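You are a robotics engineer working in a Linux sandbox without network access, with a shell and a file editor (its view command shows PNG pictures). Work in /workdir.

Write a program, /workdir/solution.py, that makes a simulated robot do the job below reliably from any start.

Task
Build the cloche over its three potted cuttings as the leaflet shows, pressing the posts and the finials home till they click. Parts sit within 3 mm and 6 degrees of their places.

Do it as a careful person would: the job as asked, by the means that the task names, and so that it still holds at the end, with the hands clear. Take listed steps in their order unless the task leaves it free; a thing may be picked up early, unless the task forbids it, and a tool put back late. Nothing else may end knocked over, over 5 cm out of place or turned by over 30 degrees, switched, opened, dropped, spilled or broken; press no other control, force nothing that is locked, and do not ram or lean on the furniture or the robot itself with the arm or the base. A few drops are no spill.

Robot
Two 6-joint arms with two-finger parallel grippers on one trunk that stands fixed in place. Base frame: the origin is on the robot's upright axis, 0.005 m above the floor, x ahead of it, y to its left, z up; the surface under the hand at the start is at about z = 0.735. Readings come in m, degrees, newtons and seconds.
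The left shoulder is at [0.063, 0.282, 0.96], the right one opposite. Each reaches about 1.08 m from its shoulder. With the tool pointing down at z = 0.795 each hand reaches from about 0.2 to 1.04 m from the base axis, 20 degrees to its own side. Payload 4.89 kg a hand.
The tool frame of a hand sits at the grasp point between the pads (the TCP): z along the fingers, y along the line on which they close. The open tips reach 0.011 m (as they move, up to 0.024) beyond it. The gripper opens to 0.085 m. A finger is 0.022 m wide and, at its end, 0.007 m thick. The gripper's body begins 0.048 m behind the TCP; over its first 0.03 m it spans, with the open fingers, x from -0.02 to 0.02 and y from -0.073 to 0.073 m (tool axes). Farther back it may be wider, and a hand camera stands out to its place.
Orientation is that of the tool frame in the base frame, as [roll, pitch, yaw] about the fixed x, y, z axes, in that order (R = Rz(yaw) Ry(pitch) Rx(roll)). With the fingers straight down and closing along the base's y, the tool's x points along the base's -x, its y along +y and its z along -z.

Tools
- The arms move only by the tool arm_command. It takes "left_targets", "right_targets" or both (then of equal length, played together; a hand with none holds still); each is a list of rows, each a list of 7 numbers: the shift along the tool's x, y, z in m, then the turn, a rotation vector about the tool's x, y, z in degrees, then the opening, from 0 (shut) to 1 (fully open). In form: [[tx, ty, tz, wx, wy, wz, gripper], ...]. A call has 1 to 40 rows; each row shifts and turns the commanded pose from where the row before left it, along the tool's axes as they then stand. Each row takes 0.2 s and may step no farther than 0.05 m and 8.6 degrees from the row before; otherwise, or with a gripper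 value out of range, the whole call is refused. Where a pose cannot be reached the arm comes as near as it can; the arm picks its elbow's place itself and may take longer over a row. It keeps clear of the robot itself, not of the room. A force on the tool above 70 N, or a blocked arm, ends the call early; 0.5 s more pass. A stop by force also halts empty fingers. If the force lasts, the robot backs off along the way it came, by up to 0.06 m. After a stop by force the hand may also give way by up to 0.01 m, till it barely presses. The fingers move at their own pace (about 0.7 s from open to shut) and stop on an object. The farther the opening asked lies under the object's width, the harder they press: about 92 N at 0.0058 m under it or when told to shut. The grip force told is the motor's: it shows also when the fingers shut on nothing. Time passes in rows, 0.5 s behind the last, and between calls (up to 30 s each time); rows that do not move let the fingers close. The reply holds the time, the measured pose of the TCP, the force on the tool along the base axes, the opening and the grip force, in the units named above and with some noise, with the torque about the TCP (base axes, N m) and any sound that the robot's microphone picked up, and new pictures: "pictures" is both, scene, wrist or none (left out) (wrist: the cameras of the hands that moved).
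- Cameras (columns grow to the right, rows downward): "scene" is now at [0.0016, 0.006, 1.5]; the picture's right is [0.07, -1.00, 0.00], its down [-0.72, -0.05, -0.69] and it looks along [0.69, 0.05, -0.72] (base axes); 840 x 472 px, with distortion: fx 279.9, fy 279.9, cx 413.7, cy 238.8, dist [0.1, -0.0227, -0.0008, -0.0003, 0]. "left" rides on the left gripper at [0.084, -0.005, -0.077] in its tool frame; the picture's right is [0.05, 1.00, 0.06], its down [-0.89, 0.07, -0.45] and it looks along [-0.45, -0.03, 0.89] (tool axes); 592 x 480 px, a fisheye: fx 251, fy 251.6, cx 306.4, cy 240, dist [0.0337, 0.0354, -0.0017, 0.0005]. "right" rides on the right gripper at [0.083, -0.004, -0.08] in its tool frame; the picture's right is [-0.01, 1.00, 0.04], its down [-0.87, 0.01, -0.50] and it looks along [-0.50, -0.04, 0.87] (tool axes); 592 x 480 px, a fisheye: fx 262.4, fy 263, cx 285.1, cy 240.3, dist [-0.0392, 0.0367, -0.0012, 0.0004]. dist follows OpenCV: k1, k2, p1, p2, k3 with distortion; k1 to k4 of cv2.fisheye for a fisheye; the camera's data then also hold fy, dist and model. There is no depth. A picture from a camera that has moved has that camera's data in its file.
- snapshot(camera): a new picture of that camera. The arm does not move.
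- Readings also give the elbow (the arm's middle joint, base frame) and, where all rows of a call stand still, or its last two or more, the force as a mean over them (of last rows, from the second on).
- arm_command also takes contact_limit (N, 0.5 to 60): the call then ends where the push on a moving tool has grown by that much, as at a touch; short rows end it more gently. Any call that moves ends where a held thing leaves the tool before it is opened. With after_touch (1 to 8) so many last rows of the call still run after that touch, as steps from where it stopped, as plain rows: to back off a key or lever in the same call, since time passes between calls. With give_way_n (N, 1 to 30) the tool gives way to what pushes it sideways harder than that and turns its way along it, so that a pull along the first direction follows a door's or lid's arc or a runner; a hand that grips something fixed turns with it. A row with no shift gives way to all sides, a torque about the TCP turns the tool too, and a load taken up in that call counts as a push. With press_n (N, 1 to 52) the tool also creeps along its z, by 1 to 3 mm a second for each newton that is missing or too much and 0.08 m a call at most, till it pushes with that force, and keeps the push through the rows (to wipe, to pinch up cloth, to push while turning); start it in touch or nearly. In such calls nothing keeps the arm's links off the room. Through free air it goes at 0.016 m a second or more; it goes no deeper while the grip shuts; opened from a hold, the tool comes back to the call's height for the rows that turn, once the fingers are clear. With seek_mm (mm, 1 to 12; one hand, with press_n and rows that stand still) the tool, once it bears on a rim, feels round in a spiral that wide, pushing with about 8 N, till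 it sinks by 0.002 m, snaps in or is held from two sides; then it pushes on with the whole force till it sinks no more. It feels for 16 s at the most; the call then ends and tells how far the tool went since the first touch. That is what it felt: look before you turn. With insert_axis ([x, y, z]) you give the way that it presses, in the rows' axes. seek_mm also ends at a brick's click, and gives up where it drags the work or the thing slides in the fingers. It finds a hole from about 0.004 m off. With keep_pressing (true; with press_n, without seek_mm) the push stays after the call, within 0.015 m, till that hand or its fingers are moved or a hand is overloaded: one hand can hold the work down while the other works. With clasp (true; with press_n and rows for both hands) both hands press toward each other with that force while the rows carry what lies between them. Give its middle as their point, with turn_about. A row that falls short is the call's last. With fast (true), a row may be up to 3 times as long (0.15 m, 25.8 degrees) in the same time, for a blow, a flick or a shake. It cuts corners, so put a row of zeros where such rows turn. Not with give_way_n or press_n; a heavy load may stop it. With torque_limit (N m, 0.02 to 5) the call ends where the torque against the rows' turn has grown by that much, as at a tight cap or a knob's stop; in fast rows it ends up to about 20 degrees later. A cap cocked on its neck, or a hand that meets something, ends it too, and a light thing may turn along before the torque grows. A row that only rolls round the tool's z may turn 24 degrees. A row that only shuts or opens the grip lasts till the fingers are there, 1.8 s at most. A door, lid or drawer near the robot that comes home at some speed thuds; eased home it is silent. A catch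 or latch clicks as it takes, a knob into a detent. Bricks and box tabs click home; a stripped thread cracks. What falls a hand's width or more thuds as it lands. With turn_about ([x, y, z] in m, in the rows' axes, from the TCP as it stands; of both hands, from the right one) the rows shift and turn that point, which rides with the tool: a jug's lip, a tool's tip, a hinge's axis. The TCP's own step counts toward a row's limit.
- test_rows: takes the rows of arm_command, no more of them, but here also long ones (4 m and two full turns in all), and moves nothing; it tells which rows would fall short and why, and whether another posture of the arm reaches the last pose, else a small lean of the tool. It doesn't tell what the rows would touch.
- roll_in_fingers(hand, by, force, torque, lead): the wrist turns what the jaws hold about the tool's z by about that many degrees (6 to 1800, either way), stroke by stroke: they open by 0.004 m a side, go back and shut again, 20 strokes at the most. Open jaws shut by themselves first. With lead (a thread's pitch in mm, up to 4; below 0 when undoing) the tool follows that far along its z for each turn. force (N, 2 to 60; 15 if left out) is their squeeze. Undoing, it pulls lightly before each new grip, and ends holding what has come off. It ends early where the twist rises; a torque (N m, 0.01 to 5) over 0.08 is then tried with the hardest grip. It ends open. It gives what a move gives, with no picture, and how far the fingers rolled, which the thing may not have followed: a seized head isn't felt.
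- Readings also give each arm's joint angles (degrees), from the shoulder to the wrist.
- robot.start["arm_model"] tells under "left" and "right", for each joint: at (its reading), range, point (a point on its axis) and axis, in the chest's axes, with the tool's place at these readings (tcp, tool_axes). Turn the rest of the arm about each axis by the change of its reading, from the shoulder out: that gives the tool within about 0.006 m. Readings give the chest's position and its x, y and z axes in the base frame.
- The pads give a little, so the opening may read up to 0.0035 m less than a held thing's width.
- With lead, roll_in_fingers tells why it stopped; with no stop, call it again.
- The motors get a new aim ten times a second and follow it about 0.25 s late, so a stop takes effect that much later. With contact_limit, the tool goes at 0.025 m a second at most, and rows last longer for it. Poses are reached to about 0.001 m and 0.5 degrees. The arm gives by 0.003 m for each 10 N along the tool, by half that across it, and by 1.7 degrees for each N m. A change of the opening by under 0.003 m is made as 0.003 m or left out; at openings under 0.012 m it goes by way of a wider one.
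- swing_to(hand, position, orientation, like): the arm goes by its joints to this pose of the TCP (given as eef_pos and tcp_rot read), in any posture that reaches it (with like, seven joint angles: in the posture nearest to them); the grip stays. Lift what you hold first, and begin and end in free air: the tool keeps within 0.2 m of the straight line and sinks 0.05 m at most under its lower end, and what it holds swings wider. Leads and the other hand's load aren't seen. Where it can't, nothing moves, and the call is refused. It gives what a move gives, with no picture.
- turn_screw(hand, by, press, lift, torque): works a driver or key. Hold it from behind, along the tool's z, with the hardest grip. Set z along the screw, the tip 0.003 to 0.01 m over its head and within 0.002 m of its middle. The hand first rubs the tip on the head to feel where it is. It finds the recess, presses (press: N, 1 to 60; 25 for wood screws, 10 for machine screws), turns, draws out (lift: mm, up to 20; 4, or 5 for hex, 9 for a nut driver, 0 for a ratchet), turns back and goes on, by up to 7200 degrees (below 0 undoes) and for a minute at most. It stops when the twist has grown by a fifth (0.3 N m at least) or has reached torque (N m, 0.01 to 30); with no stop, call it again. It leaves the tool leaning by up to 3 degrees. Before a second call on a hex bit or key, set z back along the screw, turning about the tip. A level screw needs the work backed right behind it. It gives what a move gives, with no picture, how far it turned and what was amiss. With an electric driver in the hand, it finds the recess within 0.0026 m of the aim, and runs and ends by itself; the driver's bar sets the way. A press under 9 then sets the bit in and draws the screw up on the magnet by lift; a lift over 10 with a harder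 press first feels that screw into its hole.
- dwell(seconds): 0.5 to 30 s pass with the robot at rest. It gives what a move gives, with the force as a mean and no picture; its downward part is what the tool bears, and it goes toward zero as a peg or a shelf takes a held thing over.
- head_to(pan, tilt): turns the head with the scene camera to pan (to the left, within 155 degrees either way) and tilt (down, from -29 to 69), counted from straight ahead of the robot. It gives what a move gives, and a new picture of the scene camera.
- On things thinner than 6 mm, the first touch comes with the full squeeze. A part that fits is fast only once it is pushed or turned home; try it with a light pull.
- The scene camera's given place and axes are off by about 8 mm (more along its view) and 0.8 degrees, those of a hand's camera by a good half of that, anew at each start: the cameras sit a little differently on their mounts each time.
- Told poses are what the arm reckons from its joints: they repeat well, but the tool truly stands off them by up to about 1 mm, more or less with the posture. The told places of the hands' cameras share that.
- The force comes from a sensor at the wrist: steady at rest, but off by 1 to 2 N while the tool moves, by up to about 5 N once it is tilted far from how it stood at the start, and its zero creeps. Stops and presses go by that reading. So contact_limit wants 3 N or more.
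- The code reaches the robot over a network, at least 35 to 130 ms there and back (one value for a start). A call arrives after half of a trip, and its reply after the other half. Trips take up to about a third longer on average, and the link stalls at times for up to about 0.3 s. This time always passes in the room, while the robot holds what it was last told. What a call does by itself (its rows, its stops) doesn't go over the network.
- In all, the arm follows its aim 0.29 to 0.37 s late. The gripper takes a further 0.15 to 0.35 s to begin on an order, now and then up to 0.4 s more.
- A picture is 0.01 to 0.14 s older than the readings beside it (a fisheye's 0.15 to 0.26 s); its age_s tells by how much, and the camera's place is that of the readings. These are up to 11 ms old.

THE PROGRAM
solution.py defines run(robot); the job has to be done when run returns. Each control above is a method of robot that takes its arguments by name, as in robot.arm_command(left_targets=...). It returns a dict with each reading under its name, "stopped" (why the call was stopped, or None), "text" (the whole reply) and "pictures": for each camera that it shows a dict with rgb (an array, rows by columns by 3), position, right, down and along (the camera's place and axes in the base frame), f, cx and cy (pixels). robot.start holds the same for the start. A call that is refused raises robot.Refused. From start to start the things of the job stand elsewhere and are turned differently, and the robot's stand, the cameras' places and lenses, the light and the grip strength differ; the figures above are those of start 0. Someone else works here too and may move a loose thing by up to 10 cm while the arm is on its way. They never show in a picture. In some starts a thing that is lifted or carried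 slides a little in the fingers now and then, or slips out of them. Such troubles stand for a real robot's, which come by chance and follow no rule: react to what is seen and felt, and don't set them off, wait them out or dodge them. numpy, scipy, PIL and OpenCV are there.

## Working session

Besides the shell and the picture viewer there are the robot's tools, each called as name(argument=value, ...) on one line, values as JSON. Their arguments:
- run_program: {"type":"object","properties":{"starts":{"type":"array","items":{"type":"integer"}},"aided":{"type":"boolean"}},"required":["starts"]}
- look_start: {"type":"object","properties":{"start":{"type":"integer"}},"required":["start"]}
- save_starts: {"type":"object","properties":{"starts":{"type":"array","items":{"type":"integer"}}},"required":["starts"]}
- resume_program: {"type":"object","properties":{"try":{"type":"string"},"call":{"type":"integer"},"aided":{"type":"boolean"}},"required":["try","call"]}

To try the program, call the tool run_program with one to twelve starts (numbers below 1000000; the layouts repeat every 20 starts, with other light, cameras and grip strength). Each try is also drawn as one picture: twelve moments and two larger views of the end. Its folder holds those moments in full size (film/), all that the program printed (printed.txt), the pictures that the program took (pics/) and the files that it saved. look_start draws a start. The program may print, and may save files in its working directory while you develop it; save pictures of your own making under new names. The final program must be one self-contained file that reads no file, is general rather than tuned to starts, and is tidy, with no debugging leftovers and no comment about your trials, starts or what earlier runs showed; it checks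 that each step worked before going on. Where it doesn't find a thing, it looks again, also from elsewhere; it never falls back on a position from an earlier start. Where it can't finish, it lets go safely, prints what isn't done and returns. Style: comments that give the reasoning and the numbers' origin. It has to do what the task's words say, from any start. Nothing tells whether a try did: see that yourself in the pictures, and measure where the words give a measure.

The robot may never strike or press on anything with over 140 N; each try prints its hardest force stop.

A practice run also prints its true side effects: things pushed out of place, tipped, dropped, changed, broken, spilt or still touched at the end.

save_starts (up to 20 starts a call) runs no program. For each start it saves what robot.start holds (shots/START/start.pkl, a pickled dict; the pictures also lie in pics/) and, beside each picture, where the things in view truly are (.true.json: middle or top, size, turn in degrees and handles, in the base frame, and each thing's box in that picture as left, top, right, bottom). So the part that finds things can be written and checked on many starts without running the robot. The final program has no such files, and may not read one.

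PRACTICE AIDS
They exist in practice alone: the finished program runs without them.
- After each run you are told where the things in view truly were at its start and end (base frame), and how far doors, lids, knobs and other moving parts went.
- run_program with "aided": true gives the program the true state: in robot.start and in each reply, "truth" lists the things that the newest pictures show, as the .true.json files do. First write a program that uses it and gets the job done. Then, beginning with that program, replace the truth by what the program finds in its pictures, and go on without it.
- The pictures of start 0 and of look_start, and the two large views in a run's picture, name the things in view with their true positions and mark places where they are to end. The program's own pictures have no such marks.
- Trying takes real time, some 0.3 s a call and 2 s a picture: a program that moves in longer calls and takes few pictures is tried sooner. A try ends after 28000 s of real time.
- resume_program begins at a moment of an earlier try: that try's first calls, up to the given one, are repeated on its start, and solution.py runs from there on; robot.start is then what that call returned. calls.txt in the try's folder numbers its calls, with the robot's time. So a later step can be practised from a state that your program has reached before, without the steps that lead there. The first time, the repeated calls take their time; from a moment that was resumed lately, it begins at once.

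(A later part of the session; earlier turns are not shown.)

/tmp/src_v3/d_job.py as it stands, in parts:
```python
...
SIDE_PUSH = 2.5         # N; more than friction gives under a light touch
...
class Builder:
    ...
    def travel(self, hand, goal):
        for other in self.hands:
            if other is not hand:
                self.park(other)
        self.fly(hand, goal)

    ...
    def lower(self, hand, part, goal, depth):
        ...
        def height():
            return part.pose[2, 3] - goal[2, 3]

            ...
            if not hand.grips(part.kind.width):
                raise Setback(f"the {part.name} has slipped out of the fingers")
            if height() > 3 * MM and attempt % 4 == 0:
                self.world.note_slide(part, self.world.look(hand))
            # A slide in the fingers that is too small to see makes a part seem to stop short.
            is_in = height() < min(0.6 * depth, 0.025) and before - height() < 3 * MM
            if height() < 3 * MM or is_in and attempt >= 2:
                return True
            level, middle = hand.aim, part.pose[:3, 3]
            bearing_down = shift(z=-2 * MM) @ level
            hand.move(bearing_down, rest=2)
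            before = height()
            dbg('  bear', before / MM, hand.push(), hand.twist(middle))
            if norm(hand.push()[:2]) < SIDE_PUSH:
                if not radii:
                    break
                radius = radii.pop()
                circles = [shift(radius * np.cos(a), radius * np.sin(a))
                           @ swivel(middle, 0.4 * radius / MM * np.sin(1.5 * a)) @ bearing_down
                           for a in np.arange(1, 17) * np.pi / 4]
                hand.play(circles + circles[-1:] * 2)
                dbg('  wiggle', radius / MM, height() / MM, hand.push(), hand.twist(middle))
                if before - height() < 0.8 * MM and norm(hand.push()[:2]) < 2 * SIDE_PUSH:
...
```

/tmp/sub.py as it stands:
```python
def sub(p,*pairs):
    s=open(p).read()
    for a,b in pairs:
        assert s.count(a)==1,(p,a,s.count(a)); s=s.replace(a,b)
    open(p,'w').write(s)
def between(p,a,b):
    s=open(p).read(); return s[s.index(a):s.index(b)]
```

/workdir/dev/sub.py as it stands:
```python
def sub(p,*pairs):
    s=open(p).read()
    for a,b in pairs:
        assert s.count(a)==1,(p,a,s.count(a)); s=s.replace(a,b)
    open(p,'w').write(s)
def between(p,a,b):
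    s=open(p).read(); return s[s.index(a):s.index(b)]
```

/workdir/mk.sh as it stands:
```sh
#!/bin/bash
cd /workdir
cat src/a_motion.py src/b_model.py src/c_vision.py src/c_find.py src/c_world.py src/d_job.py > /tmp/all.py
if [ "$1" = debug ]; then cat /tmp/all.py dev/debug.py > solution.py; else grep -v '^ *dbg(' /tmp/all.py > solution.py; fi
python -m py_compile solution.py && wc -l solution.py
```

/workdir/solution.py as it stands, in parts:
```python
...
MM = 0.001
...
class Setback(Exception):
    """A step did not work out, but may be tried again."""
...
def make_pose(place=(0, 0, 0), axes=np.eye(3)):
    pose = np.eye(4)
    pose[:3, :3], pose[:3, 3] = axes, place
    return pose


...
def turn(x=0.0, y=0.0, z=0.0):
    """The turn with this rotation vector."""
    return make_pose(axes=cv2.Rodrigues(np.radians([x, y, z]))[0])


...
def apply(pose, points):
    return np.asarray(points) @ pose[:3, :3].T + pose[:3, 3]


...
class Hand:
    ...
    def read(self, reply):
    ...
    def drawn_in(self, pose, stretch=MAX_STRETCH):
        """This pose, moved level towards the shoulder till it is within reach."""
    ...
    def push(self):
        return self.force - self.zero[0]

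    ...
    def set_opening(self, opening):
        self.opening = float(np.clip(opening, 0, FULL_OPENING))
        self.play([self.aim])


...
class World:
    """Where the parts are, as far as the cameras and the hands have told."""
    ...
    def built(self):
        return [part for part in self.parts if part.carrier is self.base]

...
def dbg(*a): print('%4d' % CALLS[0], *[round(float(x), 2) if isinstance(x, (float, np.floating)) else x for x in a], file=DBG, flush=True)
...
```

```bash
cd /workdir && python - <<'EOF'
exec(open('dev/sub.py').read())
J='src/d_job.py'
sub(J,('''            level, middle = hand.aim, part.pose[:3, 3]
''','''            level, middle, touched = hand.aim, part.pose[:3, 3], height()
'''),
('''            if norm(hand.push()[:2]) < SIDE_PUSH:
''','''            if touched - before < 1.3 * MM and norm(hand.push()[:2]) < SIDE_PUSH:
'''))
EOF
cat > dev/drop3.py <<'EOF'

PATIENCE = 16
_rng, _left = [], {}
_set_in = Builder.set_in
def _dropping(b, hand, part, seat):
    w = b.world
    if not _rng: _rng.append(np.random.default_rng(int(w.base.pose[0, 3] * 1e5)))
    rng = _rng[0]
    if part.name == 'finial' and _left.setdefault(len(w.built()), 2) > 0:
        _left[len(w.built())] -= 1; goal = w.base.pose @ seat
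        t = rng.uniform(0, 1.05); spot = (1 - t) * part.pose[:3, 3] + t * goal[:3, 3]; spot[2] = w.table + (0.25 if t > .25 else .15)
        pose = make_pose(spot, (turn(*rng.normal(0, 8, 2), 0) @ part.pose)[:3, :3]) @ inv(part.local)
        b.travel(hand, hand.drawn_in(pose)); hand.set_opening(0.03); dbg('DROP', t, spot * 1e3)
        raise Setback('dropped')
    return _set_in(b, hand, part, seat)
Builder.set_in = _dropping
_take = World.take_stock
def _taking(w, V):
    T = {tuple(np.round(t['centre'], 2)): t for v in V for t in v.truth if 'finial' in t['name']}
    for t in T.values(): dbg('FALLEN', np.array(t['centre']) * 1e3, 'on base', apply(inv(w.base.pose), t['centre']) * 1e3, 'tilt', t['tilt'])
    _take(w, V)
World.take_stock = _taking
EOF
./mk.sh debug; cat dev/drop3.py >> solution.py; python -c "import solution"
```

```text
1831 solution.py
```

run_program(starts=[41,43,44,46,50,58], aided=true)

```text
start 41: the program ran to its end; ended at 1539 s after 751 calls; force stops 0; side effects: none; picture: runs/028_start41/film.png
truly, at the start (base frame, m): cloche base middle [0.64, 0.061, 0.742], turned -74.0 degrees; potted coleus cutting middle [0.509, 0.057, 0.771], turned 30.0 degrees; potted coleus cutting middle [0.832, 0.034, 0.771], turned 126.0 degrees; potted coleus cutting middle [0.688, -0.358, 0.771], turned -86.0 degrees; short acrylic pane middle [0.602, 0.304, 0.787], turned -76.0 degrees; short acrylic pane middle [0.634, 0.312, 0.787], turned 104.0 degrees; long acrylic pane middle [0.666, 0.32, 0.787], turned 104.0 degrees; long acrylic pane middle [0.699, 0.328, 0.787], turned 104.0 degrees; cloche top frame middle [0.581, -0.207, 0.737], turned -102.0 degrees; cloche roof middle [0.792, -0.191, 0.768], turned -173.0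 degrees; grooved post middle [0.519, 0.365, 0.8], turned -102.0 degrees; grooved post middle [0.516, 0.319, 0.8], turned 134.0 degrees; grooved post middle [0.513, 0.273, 0.8], turned -68.0 degrees; grooved post middle [0.51, 0.227, 0.8], turned -151.0 degrees; brass finial middle [0.579, -0.37, 0.738], turned 144.0 degrees; brass finial middle [0.529, -0.045, 0.738], turned -60.0 degrees
truly, at the end (base frame, m): cloche base middle [0.638, 0.064, 0.742], turned -74.0 degrees; potted coleus cutting middle [0.652, 0.018, 0.779], turned -74.0 degrees; potted coleus cutting middle [0.624, 0.11, 0.779], turned 67.0 degrees; potted coleus cutting middle [0.639, 0.065, 0.779], turned 20.0 degrees; short acrylic pane middle [0.662, -0.015, 0.804], turned 16.0 degrees; short acrylic pane middle [0.615, 0.145, 0.804], turned -164.0 degrees; long acrylic pane middle [0.692, 0.079, 0.804], turned 106.0 degrees; long acrylic pane middle [0.585, 0.048, 0.804], turned 106.0 degrees; cloche top frame middle [0.638, 0.065, 0.863], turned -74.0 degrees; cloche roof middle [0.636, 0.066, 0.9], turned -74.0 degrees; grooved post middle [0.562, 0.129, 0.803], turned -164.0 degrees; grooved post middle [0.668, 0.16, 0.803], turned 106.0 degrees; grooved post middle [0.608, -0.031, 0.803], turned 17.0 degrees; grooved post middle [0.715, 0.0, 0.803], turned -164.0 degrees; brass finial middle [0.615, 0.137, 0.934], turned 39.0 degrees; brass finial middle [0.657, -0.005, 0.934], turned 41.0 degrees
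Setback: dropped.
Setback: dropped.
Setback: the finial is not where it was.
Setback: the fingers shut to 0.0 mm on the finial.
Setback: dropped.
Setback: dropped.
The cloche is built.

start 43: the program ran to its end; ended at 1710 s after 828 calls; force stops 0; side effects: cl finial on the floor; picture: runs/028_start43/film.png
truly, at the start (base frame, m): cloche base middle [0.702, 0.116, 0.749], turned -87.0 degrees; potted coleus cutting middle [0.513, 0.02, 0.779], turned -155.0 degrees; potted coleus cutting middle [0.485, 0.122, 0.779], turned -5.0 degrees; potted coleus cutting middle [0.491, -0.345, 0.779], turned 63.0 degrees; short acrylic pane middle [0.562, 0.32, 0.797], turned 118.0 degrees; short acrylic pane middle [0.593, 0.337, 0.797], turned 118.0 degrees; long acrylic pane middle [0.624, 0.354, 0.797], turned 118.0 degrees; long acrylic pane middle [0.655, 0.371, 0.797], turned 118.0 degrees; cloche top frame middle [0.535, -0.168, 0.743], turned -92.0 degrees; cloche roof middle [0.706, -0.212, 0.776], turned -106.0 degrees; grooved post middle [0.419, 0.384, 0.81], turned -47.0 degrees; grooved post middle [0.429, 0.336, 0.81], turned -134.0 degrees; grooved post middle [0.439, 0.288, 0.81], turned 82.0 degrees; grooved post middle [0.449, 0.24, 0.81], turned -116.0 degrees; brass finial middle [0.437, -0.21, 0.744], turned -108.0 degrees; brass finial middle [0.587, -0.323, 0.744], turned -16.0 degrees
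truly, at the end (base frame, m): cloche base middle [0.702, 0.116, 0.749], turned -87.0 degrees; potted coleus cutting middle [0.702, 0.115, 0.787], turned 118.0 degrees; potted coleus cutting middle [0.699, 0.166, 0.787], turned -78.0 degrees; potted coleus cutting middle [0.705, 0.065, 0.787], turned 171.0 degrees; short acrylic pane middle [0.696, 0.203, 0.814], turned -177.0 degrees; short acrylic pane middle [0.706, 0.028, 0.814], turned -177.0 degrees; long acrylic pane middle [0.761, 0.118, 0.814], turned 93.0 degrees; long acrylic pane middle [0.643, 0.112, 0.814], turned 93.0 degrees; cloche top frame middle [0.702, 0.116, 0.876], turned 93.0 degrees; cloche roof middle [0.702, 0.118, 0.916], turned -87.0 degrees; grooved post middle [0.756, 0.207, 0.813], turned 3.0 degrees; grooved post middle [0.765, 0.031, 0.813], turned -177.0 degrees; grooved post middle [0.638, 0.201, 0.813], turned -87.0 degrees; grooved post middle [0.647, 0.025, 0.813], turned -87.0 degrees; brass finial middle [0.698, 0.196, 0.951], turned -164.0 degrees; post block middle [0.434, 0.312, 0.747], turned -78.0 degrees
Setback: dropped.
Setback: the left arm was stopped: stopped in row 27 (left hand): the held thing left the tool; the commanded pose is now the measured one.
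Setback: the left arm was stopped: stopped in row 9 (left hand): the held thing left the tool; the commanded pose is now the measured one.
Setback: the finial is not to be seen.
Setback: the finial is not to be seen.
Setback: the finial is not to be seen.
Setback: the finial is not to be seen.
Setback: the finial is not to be seen.
Setback: the finial is not to be seen.
Setback: the finial is not to be seen.
Setback: the finial is not to be seen.
Setback: the finial is not to be seen.
Setback: the finial is not to be seen.
Setback: the finial is not to be seen.
Setback: the finial is not to be seen.
Setback: the finial is not to be seen.
Setback: the finial is not to be seen.
Setback: the finial is not to be seen.
Setback: the finial is not to be seen.
Giving up: the finial is not to be seen.
Not built in: finial.

start 44: the program ran to its end; ended at 1703 s after 853 calls; force stops 0; side effects: none; picture: runs/028_start44/film.png
truly, at the start (base frame, m): cloche base middle [0.823, -0.025, 0.745], turned 10.0 degrees; potted coleus cutting middle [0.648, 0.059, 0.775], turned -119.0 degrees; potted coleus cutting middle [0.617, -0.034, 0.775], turned -80.0 degrees; potted coleus cutting middle [0.61, -0.089, 0.775], turned 45.0 degrees; short acrylic pane middle [0.929, -0.379, 0.792], turned -103.0 degrees; short acrylic pane middle [0.895, -0.372, 0.792], turned -103.0 degrees; long acrylic pane middle [0.862, -0.364, 0.792], turned -103.0 degrees; long acrylic pane middle [0.829, -0.356, 0.792], turned -103.0 degrees; cloche top frame middle [0.7, -0.271, 0.74], turned -106.0 degrees; cloche roof middle [0.891, 0.193, 0.771], turned 88.0 degrees; grooved post middle [0.632, 0.298, 0.805], turned 114.0 degrees; grooved post middle [0.65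, 0.254, 0.805], turned 32.0 degrees; grooved post middle [0.667, 0.21, 0.805], turned 131.0 degrees; grooved post middle [0.685, 0.166, 0.805], turned 80.0 degrees; brass finial middle [0.636, -0.495, 0.74], turned 88.0 degrees; brass finial middle [0.715, -0.428, 0.74], turned -80.0 degrees
truly, at the end (base frame, m): cloche base middle [0.737, -0.06, 0.745], turned 0.0 degrees; potted coleus cutting middle [0.689, -0.059, 0.783], turned -120.0 degrees; potted coleus cutting middle [0.788, -0.06, 0.783], turned -95.0 degrees; potted coleus cutting middle [0.738, -0.059, 0.783], turned -60.0 degrees; short acrylic pane middle [0.823, -0.06, 0.809], turned -90.0 degrees; short acrylic pane middle [0.653, -0.058, 0.809], turned -90.0 degrees; long acrylic pane middle [0.737, -0.117, 0.809], turned 179.0 degrees; long acrylic pane middle [0.738, -0.003, 0.809], turned 179.0 degrees; cloche top frame middle [0.738, -0.06, 0.869], turned 180.0 degrees; cloche roof middle [0.739, -0.061, 0.907], turned 180.0 degrees; grooved post middle [0.652, -0.002, 0.808], turned 180.0 degrees; grooved post middle [0.651, -0.116, 0.808], turned -1.0 degrees; grooved post middle [0.823, -0.004, 0.808], turned -1.0 degrees; grooved post middle [0.822, -0.118, 0.808], turned 89.0 degrees; brass finial middle [0.663, -0.06, 0.941], turned -160.0 degrees; brass finial middle [0.817, -0.368, 0.769], turned -3.0 degrees
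Setback: dropped.
Setback: dropped.
Setback: dropped.
Setback: the finial is not to be seen.
Setback: the finial is not to be seen.
Setback: the finial is not to be seen.
Setback: the finial is not to be seen.
Setback: the finial is not to be seen.
Setback: the finial is not to be seen.
Setback: the finial is not to be seen.
Setback: the finial is not to be seen.
Setback: the finial is not to be seen.
Setback: the finial is not to be seen.
Setback: the finial is not to be seen.
Setback: the finial is not to be seen.
Setback: the finial is not to be seen.
Setback: the finial is not to be seen.
Giving up: the finial is not to be seen.
Not built in: finial.

start 46: the program ran to its end; ended at 1374 s after 678 calls; force stops 0; side effects: cl finial was dropped, not set down; picture: runs/028_start46/film.png
truly, at the start (base frame, m): cloche base middle [0.635, 0.025, 0.754], turned -75.0 degrees; potted coleus cutting middle [0.495, 0.114, 0.783], turned 47.0 degrees; potted coleus cutting middle [0.487, -0.03, 0.783], turned -75.0 degrees; potted coleus cutting middle [0.762, -0.122, 0.783], turned -23.0 degrees; short acrylic pane middle [0.602, 0.253, 0.8], turned 106.0 degrees; short acrylic pane middle [0.634, 0.262, 0.8], turned 106.0 degrees; long acrylic pane middle [0.667, 0.271, 0.8], turned 106.0 degrees; long acrylic pane middle [0.699, 0.28, 0.8], turned 106.0 degrees; cloche top frame middle [0.564, -0.253, 0.749], turned -82.0 degrees; cloche roof middle [0.793, -0.247, 0.78], turned -177.0 degrees; grooved post middle [0.48, 0.363, 0.813], turned 145.0 degrees; grooved post middle [0.501, 0.321, 0.813], turned 135.0 degrees; grooved post middle [0.521, 0.279, 0.813], turned -73.0 degrees; grooved post middle [0.542, 0.237, 0.813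], turned 10.0 degrees; brass finial middle [0.69, -0.468, 0.75], turned -19.0 degrees; brass finial middle [0.609, -0.393, 0.75], turned -108.0 degrees
truly, at the end (base frame, m): cloche base middle [0.635, 0.024, 0.754], turned -75.0 degrees; potted coleus cutting middle [0.622, 0.071, 0.791], turned 17.0 degrees; potted coleus cutting middle [0.648, -0.022, 0.791], turned -120.0 degrees; potted coleus cutting middle [0.635, 0.024, 0.791], turned 81.0 degrees; short acrylic pane middle [0.657, -0.056, 0.817], turned -165.0 degrees; short acrylic pane middle [0.613, 0.105, 0.817], turned -165.0 degrees; long acrylic pane middle [0.689, 0.039, 0.817], turned 105.0 degrees; long acrylic pane middle [0.581, 0.01, 0.817], turned 105.0 degrees; cloche top frame middle [0.635, 0.024, 0.875], turned -75.0 degrees; cloche roof middle [0.636, 0.024, 0.913], turned -75.0 degrees; grooved post middle [0.667, 0.12, 0.816], turned 105.0 degrees; grooved post middle [0.71, -0.042, 0.816], turned -165.0 degrees; grooved post middle [0.559, 0.091, 0.816], turned 15.0 degrees; grooved post middle [0.603, -0.071, 0.816], turned 15.0 degrees; brass finial middle [0.62, -0.122, 0.757], turned -127.0 degrees
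Setback: dropped.
Setback: dropped.
Setback: no hand can take the finial to its place.
Setback: no hand can take the finial to its place.
Setback: no hand can take the finial to its place.
Setback: no hand can take the finial to its place.
Setback: no hand can take the finial to its place.
Setback: no hand can take the finial to its place.
Setback: no hand can take the finial to its place.
Setback: no hand can take the finial to its place.
Setback: no hand can take the finial to its place.
Setback: no hand can take the finial to its place.
Setback: no hand can take the finial to its place.
Setback: no hand can take the finial to its place.
Giving up: no hand can take the finial to its place.
Not built in: finial, finial.

start 50: the program ran to its end; ended at 1510 s after 708 calls; force stops 0; side effects: none; picture: runs/028_start50/film.png
truly, at the start (base frame, m): cloche base middle [0.795, 0.021, 0.744], turned 98.0 degrees; potted coleus cutting middle [0.583, 0.101, 0.775], turned 119.0 degrees; potted coleus cutting middle [0.59, -0.084, 0.775], turned -66.0 degrees; potted coleus cutting middle [0.576, 0.016, 0.775], turned 131.0 degrees; short acrylic pane middle [0.774, 0.269, 0.792], turned 79.0 degrees; short acrylic pane middle [0.809, 0.262, 0.792], turned 79.0 degrees; long acrylic pane middle [0.843, 0.255, 0.792], turned 79.0 degrees; long acrylic pane middle [0.878, 0.248, 0.792], turned 79.0 degrees; cloche top frame middle [0.624, -0.236, 0.738], turned -85.0 degrees; cloche roof middle [0.84, -0.227, 0.771], turned 161.0 degrees; grooved post middle [0.591, 0.344, 0.806], turned -173.0 degrees; grooved post middle [0.591, 0.295, 0.806], turned 164.0 degrees; grooved post middle [0.591, 0.246, 0.806], turned -67.0 degrees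; grooved post middle [0.591, 0.197, 0.806], turned 110.0 degrees; brass finial middle [0.779, -0.447, 0.739], turned -155.0 degrees; brass finial middle [0.634, -0.382, 0.739], turned 126.0 degrees
truly, at the end (base frame, m): cloche base middle [0.739, 0.042, 0.744], turned 99.0 degrees; potted coleus cutting middle [0.748, -0.008, 0.783], turned 9.0 degrees; potted coleus cutting middle [0.732, 0.092, 0.783], turned -117.0 degrees; potted coleus cutting middle [0.739, 0.043, 0.783], turned -25.0 degrees; short acrylic pane middle [0.724, 0.129, 0.81], turned 9.0 degrees; short acrylic pane middle [0.753, -0.045, 0.81], turned 9.0 degrees; long acrylic pane middle [0.681, 0.032, 0.81], turned -81.0 degrees; long acrylic pane middle [0.798, 0.051, 0.81], turned -81.0 degrees; cloche top frame middle [0.739, 0.042, 0.872], turned -81.0 degrees; cloche roof middle [0.74, 0.042, 0.912], turned -81.0 degrees; grooved post middle [0.666, 0.12, 0.809], turned -171.0 degrees; grooved post middle [0.783, 0.139, 0.809], turned 99.0 degrees; grooved post middle [0.811, -0.036, 0.809], turned -81.0 degrees; grooved post middle [0.695, -0.055, 0.809], turned 99.0 degrees; brass finial middle [0.753, -0.035, 0.947], turned 3.0 degrees; brass finial middle [0.727, 0.12, 0.947], turned -83.0 degrees
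Setback: the right arm was stopped: stopped in row 8 (right hand): the held thing left the tool; the commanded pose is now the measured one.
Setback: the right arm was stopped: stopped in row 5 (right hand): the held thing left the tool; the commanded pose is now the measured one.
Setback: the right arm was stopped: stopped in row 22 (right hand): the held thing left the tool; the commanded pose is now the measured one.
Setback: dropped.
Setback: the right arm was stopped: stopped in row 4 (right hand): the held thing left the tool; the commanded pose is now the measured one.
Setback: dropped.
Setback: the right arm was stopped: stopped in row 3 (right hand): the held thing left the tool; the commanded pose is now the measured one.
The cloche is built.

start 58: the program ran to its end; ended at 1648 s after 825 calls; force stops 0; side effects: cl finial on the floor; picture: runs/028_start58/film.png
truly, at the start (base frame, m): cloche base middle [0.823, 0.023, 0.746], turned -104.0 degrees; potted coleus cutting middle [0.655, 0.103, 0.777], turned -109.0 degrees; potted coleus cutting middle [0.663, 0.04, 0.777], turned -133.0 degrees; potted coleus cutting middle [0.601, -0.055, 0.777], turned -72.0 degrees; short acrylic pane middle [0.765, 0.23, 0.794], turned 99.0 degrees; short acrylic pane middle [0.799, 0.235, 0.794], turned 99.0 degrees; long acrylic pane middle [0.834, 0.24, 0.794], turned 99.0 degrees; long acrylic pane middle [0.868, 0.245, 0.794], turned 99.0 degrees; cloche top frame middle [0.66, -0.229, 0.741], turned -104.0 degrees; cloche roof middle [0.905, -0.323, 0.773], turned -56.0 degrees; grooved post middle [0.659, 0.357, 0.807], turned 140.0 degrees; grooved post middle [0.657, 0.309, 0.807], turned -27.0 degrees; grooved post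 middle [0.655, 0.26, 0.807], turned -110.0 degrees; grooved post middle [0.654, 0.212, 0.807], turned -15.0 degrees; brass finial middle [0.709, -0.427, 0.742], turned -121.0 degrees; brass finial middle [0.586, -0.418, 0.742], turned 68.0 degrees
truly, at the end (base frame, m): cloche base middle [0.746, 0.044, 0.746], turned -103.0 degrees; potted coleus cutting middle [0.746, 0.043, 0.784], turned -77.0 degrees; potted coleus cutting middle [0.735, -0.005, 0.784], turned 78.0 degrees; potted coleus cutting middle [0.758, 0.092, 0.784], turned -176.0 degrees; short acrylic pane middle [0.767, 0.128, 0.811], turned 167.0 degrees; short acrylic pane middle [0.728, -0.041, 0.811], turned 167.0 degrees; long acrylic pane middle [0.803, 0.03, 0.811], turned 77.0 degrees; long acrylic pane middle [0.69, 0.056, 0.811], turned 77.0 degrees; cloche top frame middle [0.747, 0.044, 0.872], turned -103.0 degrees; cloche roof middle [0.748, 0.044, 0.911], turned 77.0 degrees; grooved post middle [0.783, -0.054, 0.81], turned 77.0 degrees; grooved post middle [0.822, 0.115, 0.81], turned -13.0 degrees; grooved post middle [0.67, -0.028, 0.81], turned 167.0 degrees; grooved post middle [0.709, 0.141, 0.81], turned -13.0 degrees; brass finial middle [0.731, -0.031, 0.946], turned -169.0 degrees
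Setback: dropped.
Setback: dropped.
Setback: dropped.
Setback: the finial is not to be seen.
Setback: the finial is not to be seen.
Setback: the finial is not to be seen.
Setback: the finial is not to be seen.
Setback: the finial is not to be seen.
Setback: the finial is not to be seen.
Setback: the finial is not to be seen.
Setback: the finial is not to be seen.
Setback: the finial is not to be seen.
Setback: the finial is not to be seen.
Setback: the finial is not to be seen.
Setback: the finial is not to be seen.
Setback: the finial is not to be seen.
Setback: the finial is not to be seen.
Giving up: the finial is not to be seen.
Not built in: finial.
```

```bash
cd /workdir; for d in runs/028_*; do echo "== $d"; grep -E "DROP|FALLEN|stock .*(MISSING|BIG)|stand cost|DRAW |SETBACK|SET finial|SET .*False|TOP|SLIDE|locate .*BIG" $d/dbg.txt | grep -v "SETBACK dropped" | awk '$1>70' | cut -c1-130 | awk '!s[$2$3$4$5$6$7]++ || $2=="DROP"'; done
```

```text
== runs/028_start41
 367 stand cost finial 10.39
 392 DROP 0.66 [657.9 -96.6 979.6]
 414 FALLEN [ 579. -370.  738.] on base [-398.5  180.     8.4] tilt 90
 414 FALLEN [750. -33. 737.] on base [-122.4  -78.1    7.4] tilt 90
 414 stock pot [628.3 109.6 736.9] 0.0 err [-2.3 -2.6  0.1] yaw 35.9 tilt 0 BIG
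 414 stand cost finial 9.56
 439 DROP 0.81 [659.8 -58.5 979.6]
 461 FALLEN [635. -68. 737.] on base [-124.5   42.9    7.4] tilt 90
 461 stock base [641.   63.8 729.6] 0.6 err [-1.  -2.8  0.4] yaw -0.4 tilt 0 BIG
 461 stock pot [627.5 109.9 736.9] 0.12 err [-1.5 -2.9  0.1] yaw 35.6 tilt 0 BIG
 461 stand cost finial inf
 464 DRAW [ 30. -52.   0.] [-0.3 -2.4  6.7] [ 0.5 -2.6  1. ] 20.0
 467 locate finial False 0.01 moved [0. 0.] err [-27.1  48.2  -0. ] yaw 0.9 tilt 90 BIG
 467 SETBACK the finial is not where it was
 487 FALLEN [753. -37. 737.] on base [-128.3  -79.1    7.4] tilt 90
 487 stock pot [628.  109.7 736.9] 0.22 err [-2.  -2.7  0.1] yaw 35.8 tilt 0 BIG
 487 stand cost finial 22.01
 505 stand cost finial 9.91
 528 SETBACK the fingers shut to 0.0 mm on the finial
 548 FALLEN [ 656. -177.  744.] on base [-235.2   53.    14.4] tilt 0
 592 TOP True 14.3
 595 SET finial True 0.78 err [0.9 0.6 0.4] yaw 24.0 tilt 0
 595 stand cost finial 11.88
 620 DROP 0.59 [630.8 -34.2 979.6]
 642 FALLEN [623. -78. 737.] on base [-130.    53.6    7.4] tilt 90
 642 FALLEN [660.  -9. 934.] on base [-73.8  -1.  204.4] tilt 0
 642 stand cost finial 12.82
 667 DROP 0.3 [ 639.3 -149.8  979.6]
 689 FALLEN [ 513. -261.  737.] on base [-276.2  210.4    7.4] tilt 90
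 689 FALLEN [658.  -5. 934.] on base [-69.9   0.6 204.4] tilt 0
 689 stock pot [650.   20.2 736.9] 0.23 err [ 2.  -2.2  0.1] yaw 29.8 tilt 0 BIG
 689 stock long pane [690.   81.9 753.6] 0.0 err [ 2.  -2.9  0.4] yaw -0.2 tilt 0 BIG
 689 stock long pane [583.1  50.8 753.6] 0.0 err [ 1.9 -2.8  0.4] yaw -0.2 tilt 0 BIG
 689 stand cost finial 11.61
 748 locate base True 0.67 moved [-0.8 -0.1] err [ 2.8 -2.   0.4] yaw -0.5 tilt 0 BIG
 748 SET finial True 0.79 err [ 0.8 -0.1  0.4] yaw 37.5 tilt 0
== runs/028_start43
 348 SLIDE roof 0.59 [  0.    0.  -11.3] err [0.8 1.  0.6] yaw 0.5 tilt 0
 362 stand cost finial 11.85
 388 DROP 0.72 [684.6  88.  985.2]
 409 FALLEN [ 437. -210.  744.] on base [-314.7  279.4    8.8] tilt 90
 409 FALLEN [-388. -474.    4.] on base [-539.7 1115.9 -731.2] tilt 90
 409 stock finial MISSING
 409 stand cost finial 11.75
 418 SETBACK the left arm was stopped: stopped in row 27 (left hand): the held thing left the tool; the commanded pose is now the 
 439 FALLEN [ 598. -337.  744.] on base [-448.4  126.4    8.8] tilt 90
 439 stock short pane [697.6 205.6 760.6] 0.0 err [-1.6 -2.6  0.4] yaw 0.2 tilt 0 BIG
 439 stand cost finial 10.36
 485 FALLEN [ 466. -159.  744.] on base [-264.8  249.1    8.8] tilt 90
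 485 stand cost finial 10.05
 526 SET finial True 0.75 err [ 0.3 -0.6  1.4] yaw 13.1 tilt 0
 526 SETBACK the finial is not to be seen
 545 FALLEN [698. 196. 951.] on base [ 77.6  -0.2 215.8] tilt 0
 565 stock pot [701.7 118.  742.9] 0.0 err [ 0.3 -3.   1.1] yaw 25.1 tilt 0 BIG
 565 stock short pane [697.2 205.9 760.6] 0.0 err [-1.2 -2.9  0.4] yaw 0.1 tilt 0 BIG
 565 stock long pane [760.3 120.9 760.6] 0.0 err [ 0.7 -2.9  0.4] yaw 0.1 tilt 0 BIG
 565 stock long pane [643.  115.  760.6] 0.0 err [ 0.  -3.   0.4] yaw 0.1 tilt 0 BIG
 585 stock pot [701.9 118.2 742.9] 0.11 err [ 0.1 -3.2  1.1] yaw 25.0 tilt 0 BIG
 585 stock pot [699.2 168.8 742.9] 0.15 err [-0.2 -2.8  1.1] yaw -6.0 tilt 0 BIG
 585 stock short pane [697.3 206.2 760.6] 0.0 err [-1.3 -3.2  0.4] yaw 0.0 tilt 0 BIG
 585 stock long pane [760.5 121.3 760.6] 0.0 err [ 0.5 -3.3  0.4] yaw 0.0 tilt 0 BIG
 585 stock long pane [643.2 115.2 760.6] 0.12 err [-0.2 -3.2  0.4] yaw 0.0 tilt 0 BIG
 625 stock pot [701.7 118.2 742.9] 0.0 err [ 0.3 -3.2  1.1] yaw 25.0 tilt 0 BIG
 625 stock short pane [697.2 206.1 760.6] 0.0 err [-1.2 -3.1  0.4] yaw 0.0 tilt 0 BIG
 625 stock long pane [760.4 121.2 760.6] 0.0 err [ 0.6 -3.2  0.4] yaw 0.0 tilt 0 BIG
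 625 stock long pane [643.1 115.2 760.6] 0.0 err [-0.1 -3.2  0.4] yaw 0.0 tilt 0 BIG
 645 stock pot [701.9 117.9 742.9] 0.05 err [ 0.1 -2.9  1.1] yaw 25.1 tilt 0 BIG
 645 stock short pane [697.4 205.9 760.6] 0.0 err [-1.4 -2.9  0.4] yaw 0.1 tilt 0 BIG
 645 stock long pane [643.2 115.  760.6] 0.0 err [-0.2 -3.   0.4] yaw 0.1 tilt 0 BIG
 685 stock pot [701.6 118.  742.9] 0.0 err [ 0.4 -3.   1.1] yaw 25.1 tilt 0 BIG
 685 stock short pane [697.1 206.  760.6] 0.0 err [-1.1 -3.   0.4] yaw 0.1 tilt 0 BIG
 685 stock long pane [760.3 121.  760.6] 0.0 err [ 0.7 -3.   0.4] yaw 0.1 tilt 0 BIG
 685 stock long pane [642.9 115.  760.6] 0.0 err [ 0.1 -3.   0.4] yaw 0.1 tilt 0 BIG
 705 stock pot [701.9 118.1 742.9] 0.09 err [ 0.1 -3.1  1.1] yaw 25.0 tilt 0 BIG
 705 stock short pane [697.4 206.1 760.6] 0.0 err [-1.4 -3.1  0.4] yaw 0.0 tilt 0 BIG
 705 stock long pane [760.6 121.2 760.6] 0.0 err [ 0.4 -3.2  0.4] yaw 0.0 tilt 0 BIG
 705 stock long pane [643.3 115.1 760.6] 0.0 err [-0.3 -3.1  0.4] yaw 0.0 tilt 0 BIG
 745 stock pot [701.6 117.9 742.9] 0.0 err [ 0.4 -2.9  1.1] yaw 25.0 tilt 0 BIG
 745 stock short pane [697.  205.8 760.6] 0.0 err [-1.  -2.8  0.4] yaw 0.0 tilt 0 BIG
 765 stock pot [701.7 117.8 742.9] 0.08 err [ 0.3 -2.8  1.1] yaw 25.1 tilt 0 BIG
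 765 stock short pane [697.2 205.8 760.6] 0.0 err [-1.2 -2.8  0.4] yaw 0.1 tilt 0 BIG
 805 stock pot [701.6 118.1 742.9] 0.0 err [ 0.4 -3.1  1.1] yaw 25.1 tilt 0 BIG
 805 stock short pane [697.2 206.  760.6] 0.0 err [-1.2 -3.   0.4] yaw 0.1 tilt 0 BIG
 805 stock long pane [642.9 115.2 760.6] 0.0 err [ 0.1 -3.2  0.4] yaw 0.1 tilt 0 BIG
 825 stock pot [702.  118.  742.9] 0.08 err [ 0.  -3.   1.1] yaw 25.1 tilt 0 BIG
 825 stock short pane [697.5 205.9 760.6] 0.0 err [-1.5 -2.9  0.4] yaw 0.1 tilt 0 BIG
 825 stock long pane [760.6 121.  760.6] 0.0 err [ 0.4 -3.   0.4] yaw 0.1 tilt 0 BIG
 825 stock long pane [643.3 115.  760.6] 0.0 err [-0.3 -3.   0.4] yaw 0.1 tilt 0 BIG
== runs/028_start44
 372 stand cost finial 10.57
 398 DROP 0.98 [664.8 -65.1 983.6]
 420 FALLEN [ 636. -495.  740.] on base [ -98.9 -435.4    6.4] tilt 90
 420 FALLEN [ 801. -249.  740.] on base [  64.  -188.     6.4] tilt 90
 420 stand cost finial inf
 436 stand cost finial 10.64
 461 DROP 0.63 [ 703.5 -168.6  983.6]
 483 FALLEN [ 652. -245.  740.] on base [ -85.3 -185.5    6.4] tilt 90
 483 stand cost finial 12.6
 540 TOP True 14.7
 543 SET finial True 0.78 err [ 0.8 -1.3  0.4] yaw 20.2 tilt 0
 543 stand cost finial 9.61
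 568 DROP 0.81 [ 805.8 -108.2  983.6]
 590 FALLEN [663. -60. 941.] on base [-75.   -0.3 207.4] tilt 0
 590 FALLEN [ 817. -368.  769.] on base [  80.3 -307.6   35.4] tilt 90
 590 stock finial MISSING
 590 stock post [ 653.6 -117.3  743. ] 0.53 err [-2.6  1.3 -1. ] yaw -0.7 tilt 0 BIG
 590 SETBACK the finial is not to be seen
 630 stock post [ 653.5 -117.7  743. ] 0.5 err [-2.5  1.7 -1. ] yaw -1.0 tilt 0 BIG
 670 stock post [ 653.6 -117.7  743. ] 0.3 err [-2.6  1.7 -1. ] yaw -1.1 tilt 0 BIG
== runs/028_start46
 361 stand cost finial 12.05
 386 DROP 1.04 [653.9 -38.  991.9]
 408 FALLEN [225. -61.  53.] on base [  25.9  418.9 -688.9] tilt 90
 408 FALLEN [ 609. -393.  750.] on base [-395.1  135.3    8.1] tilt 90
 408 stock finial MISSING
 408 stand cost finial 10.34
 433 DROP 0.42 [ 675.8 -175.8  991.9]
 455 FALLEN [ 620. -122.  757.] on base [-136.6   54.4   15.1] tilt 0
 455 SETBACK no hand can take the finial to its place
 595 stock post [712.9 -42.  751.2] 0.46 err [-2.9 -0.   0.8] yaw -0.2 tilt 0 BIG
== runs/028_start50
 293 SLIDE long pane 0.62 [ -0.   0. -11.] err [-0.3 -0.4  4.6] yaw -0.4 tilt 0 BIG
 351 stand cost finial 10.36
 377 SETBACK the right arm was stopped: stopped in row 8 (right hand): the held thing left the tool; the commanded pose is now the
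 399 FALLEN [ 791. -387.  739.] on base [-431.6   17.2    8.5] tilt 90
 399 FALLEN [ 634. -382.  739.] on base [-401.6  171.4    8.5] tilt 90
 399 stand cost finial 10.32
 445 FALLEN [ 692. -276.  739.] on base [-306.6   96.5    8.5] tilt 90
 445 stand cost finial 10.41
 475 FALLEN [ 722. -412.  739.] on base [-445.7   89.5    8.5] tilt 90
 475 stand cost finial 10.26
 515 SET finial True 0.76 err [0.4 1.  1.3] yaw 8.4 tilt 0
 515 stand cost finial 10.18
 541 DROP 0.01 [ 612.7 -229.3  880.5]
 562 FALLEN [753. -35. 947.] on base [-77.6  -0.6 216.5] tilt 0
 562 FALLEN [ 695. -174.  739.] on base [-205.    79.7    8.5] tilt 90
 562 stand cost finial 9.64
 592 FALLEN [ 698. -172.  739.] on base [-204.4   76.1    8.5] tilt 90
 616 DROP 0.31 [ 646.3 -121.   980.5]
 637 FALLEN [ 743. -365.  739.] on base [-401.8   64.4    8.5] tilt 90
 637 stand cost finial 9.78
 666 FALLEN [ 746. -367.  739.] on base [-404.7   61.2    8.5] tilt 90
 666 stand cost finial 9.79
 705 SET finial True 0.81 err [0.5 0.2 1.3] yaw 27.5 tilt 0
== runs/028_start58
 362 stand cost finial 10.11
 387 DROP 0.42 [ 823.3 -192.8  983.4]
 409 FALLEN [ 709. -427.  742.] on base [-467.7  -69.     8.6] tilt 90
 409 FALLEN [ 657. -112.  741.] on base [-172.8   53.3    7.6] tilt 90
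 409 stand cost finial 10.41
 434 DROP 0.85 [725.  -72.9 983.4]
 456 FALLEN [566. -82. 741.] on base [-164.2  149.3    7.6] tilt 90
 456 stock pot [748.4  44.6 741. ] 0.0 err [-2.4 -1.6  1. ] yaw -19.1 tilt 0 BIG
 456 stand cost finial inf
 472 stand cost finial 9.65
 515 SET finial True 0.81 err [0.3 0.5 0.8] yaw 9.2 tilt 0
 515 stand cost finial 9.52
 541 DROP 0.9 [750.4  83.6 983.4]
 562 FALLEN [1015.  111.    1.] on base [ 126.3 -244.4 -732.4] tilt 90
 562 FALLEN [731. -31. 946.] on base [-76.7  -0.2 212.6] tilt 0
 562 stock finial MISSING
 562 stock post [711.8 141.7 743. ] 0.39 err [-2.8 -0.7  1. ] yaw 0.1 tilt 0 BIG
 562 SETBACK the finial is not to be seen
 662 stock post [712.1 141.8 743. ] 0.38 err [-3.1 -0.8  1. ] yaw 0.3 tilt 0 BIG
 662 stock post [825.  115.2 743. ] 0.18 err [-3.  -0.2  1. ] yaw 0.3 tilt 0 BIG
 782 stock pot [748.6  44.2 741. ] 0.2 err [-2.6 -1.2  1. ] yaw -18.9 tilt 0 BIG
 782 stock post [711.8 142.  743. ] 0.47 err [-2.8 -1.   1. ] yaw 0.1 tilt 0 BIG
 782 stock post [824.8 115.7 743. ] 0.11 err [-2.8 -0.7  1. ] yaw 0.1 tilt 0 BIG
```

```bash
cd /workdir; cat mk.sh; wc -l src/*.py dev/*.py; ls runs | tail -30
```

```text
#!/bin/bash
cd /workdir
cat src/a_motion.py src/b_model.py src/c_vision.py src/c_find.py src/c_world.py src/d_job.py > /tmp/all.py
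if [ "$1" = debug ]; then cat /tmp/all.py dev/debug.py > solution.py; else grep -v '^ *dbg(' /tmp/all.py > solution.py; fi
python -m py_compile solution.py && wc -l solution.py
   278 src/a_motion.py
   252 src/b_model.py
   161 src/c_find.py
   270 src/c_vision.py
   207 src/c_world.py
   609 src/d_job.py
    12 dev/ba.py
    49 dev/ba2.py
    54 dev/debug.py
    68 dev/dims.py
    17 dev/drop.py
    23 dev/drop2.py
    22 dev/drop3.py
    26 dev/e1.py
    18 dev/e2.py
    52 dev/e3.py
    28 dev/e4.py
    30 dev/e5.py
    66 dev/lib0.py
     5 dev/m2.py
    37 dev/meas.py
    20 dev/mkres.py
    12 dev/mont.py
    30 dev/reach.py
    23 dev/rl.py
     8 dev/showlog.py
     7 dev/sub.py
     4 dev/t_100.py
     9 dev/t_27.py
    25 dev/t_brass.py
    10 dev/t_cal.py
    19 dev/t_cal2.py
    12 dev/t_cal3.py
    17 dev/t_col.py
    16 dev/t_dir.py
     9 dev/t_dirsum.py
    14 dev/t_fin.py
    20 dev/t_fin2.py
    36 dev/t_fit.py
    11 dev/t_leaf.py
    43 dev/t_lens.py
    43 dev/t_lens2.py
    15 dev/t_map.py
    13 dev/t_ov.py
    19 dev/t_pin.py
    40 dev/t_plan.py
    13 dev/t_post.py
    17 dev/t_prof.py
     6 dev/t_show.py
     6 dev/t_sizes.py
    15 dev/t_slide.py
    10 dev/t_stock.py
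    24 dev/t_survey.py
    15 dev/t_top.py
    14 dev/t_x.py
    89 dev/truthworld.py
    35 dev/vis.py
  3003 total
023_start25
023_start27
023_start32
023_start51
024_start22
024_start25
024_start32
024_start40
025_start22
025_start25
025_start27
025_start32
025_start40
025_start51
026_start22
026_start27
026_start32
026_start40
026_start51
027_start22
027_start27
027_start32
027_start40
027_start51
028_start41
028_start43
028_start44
028_start46
028_start50
028_start58
```

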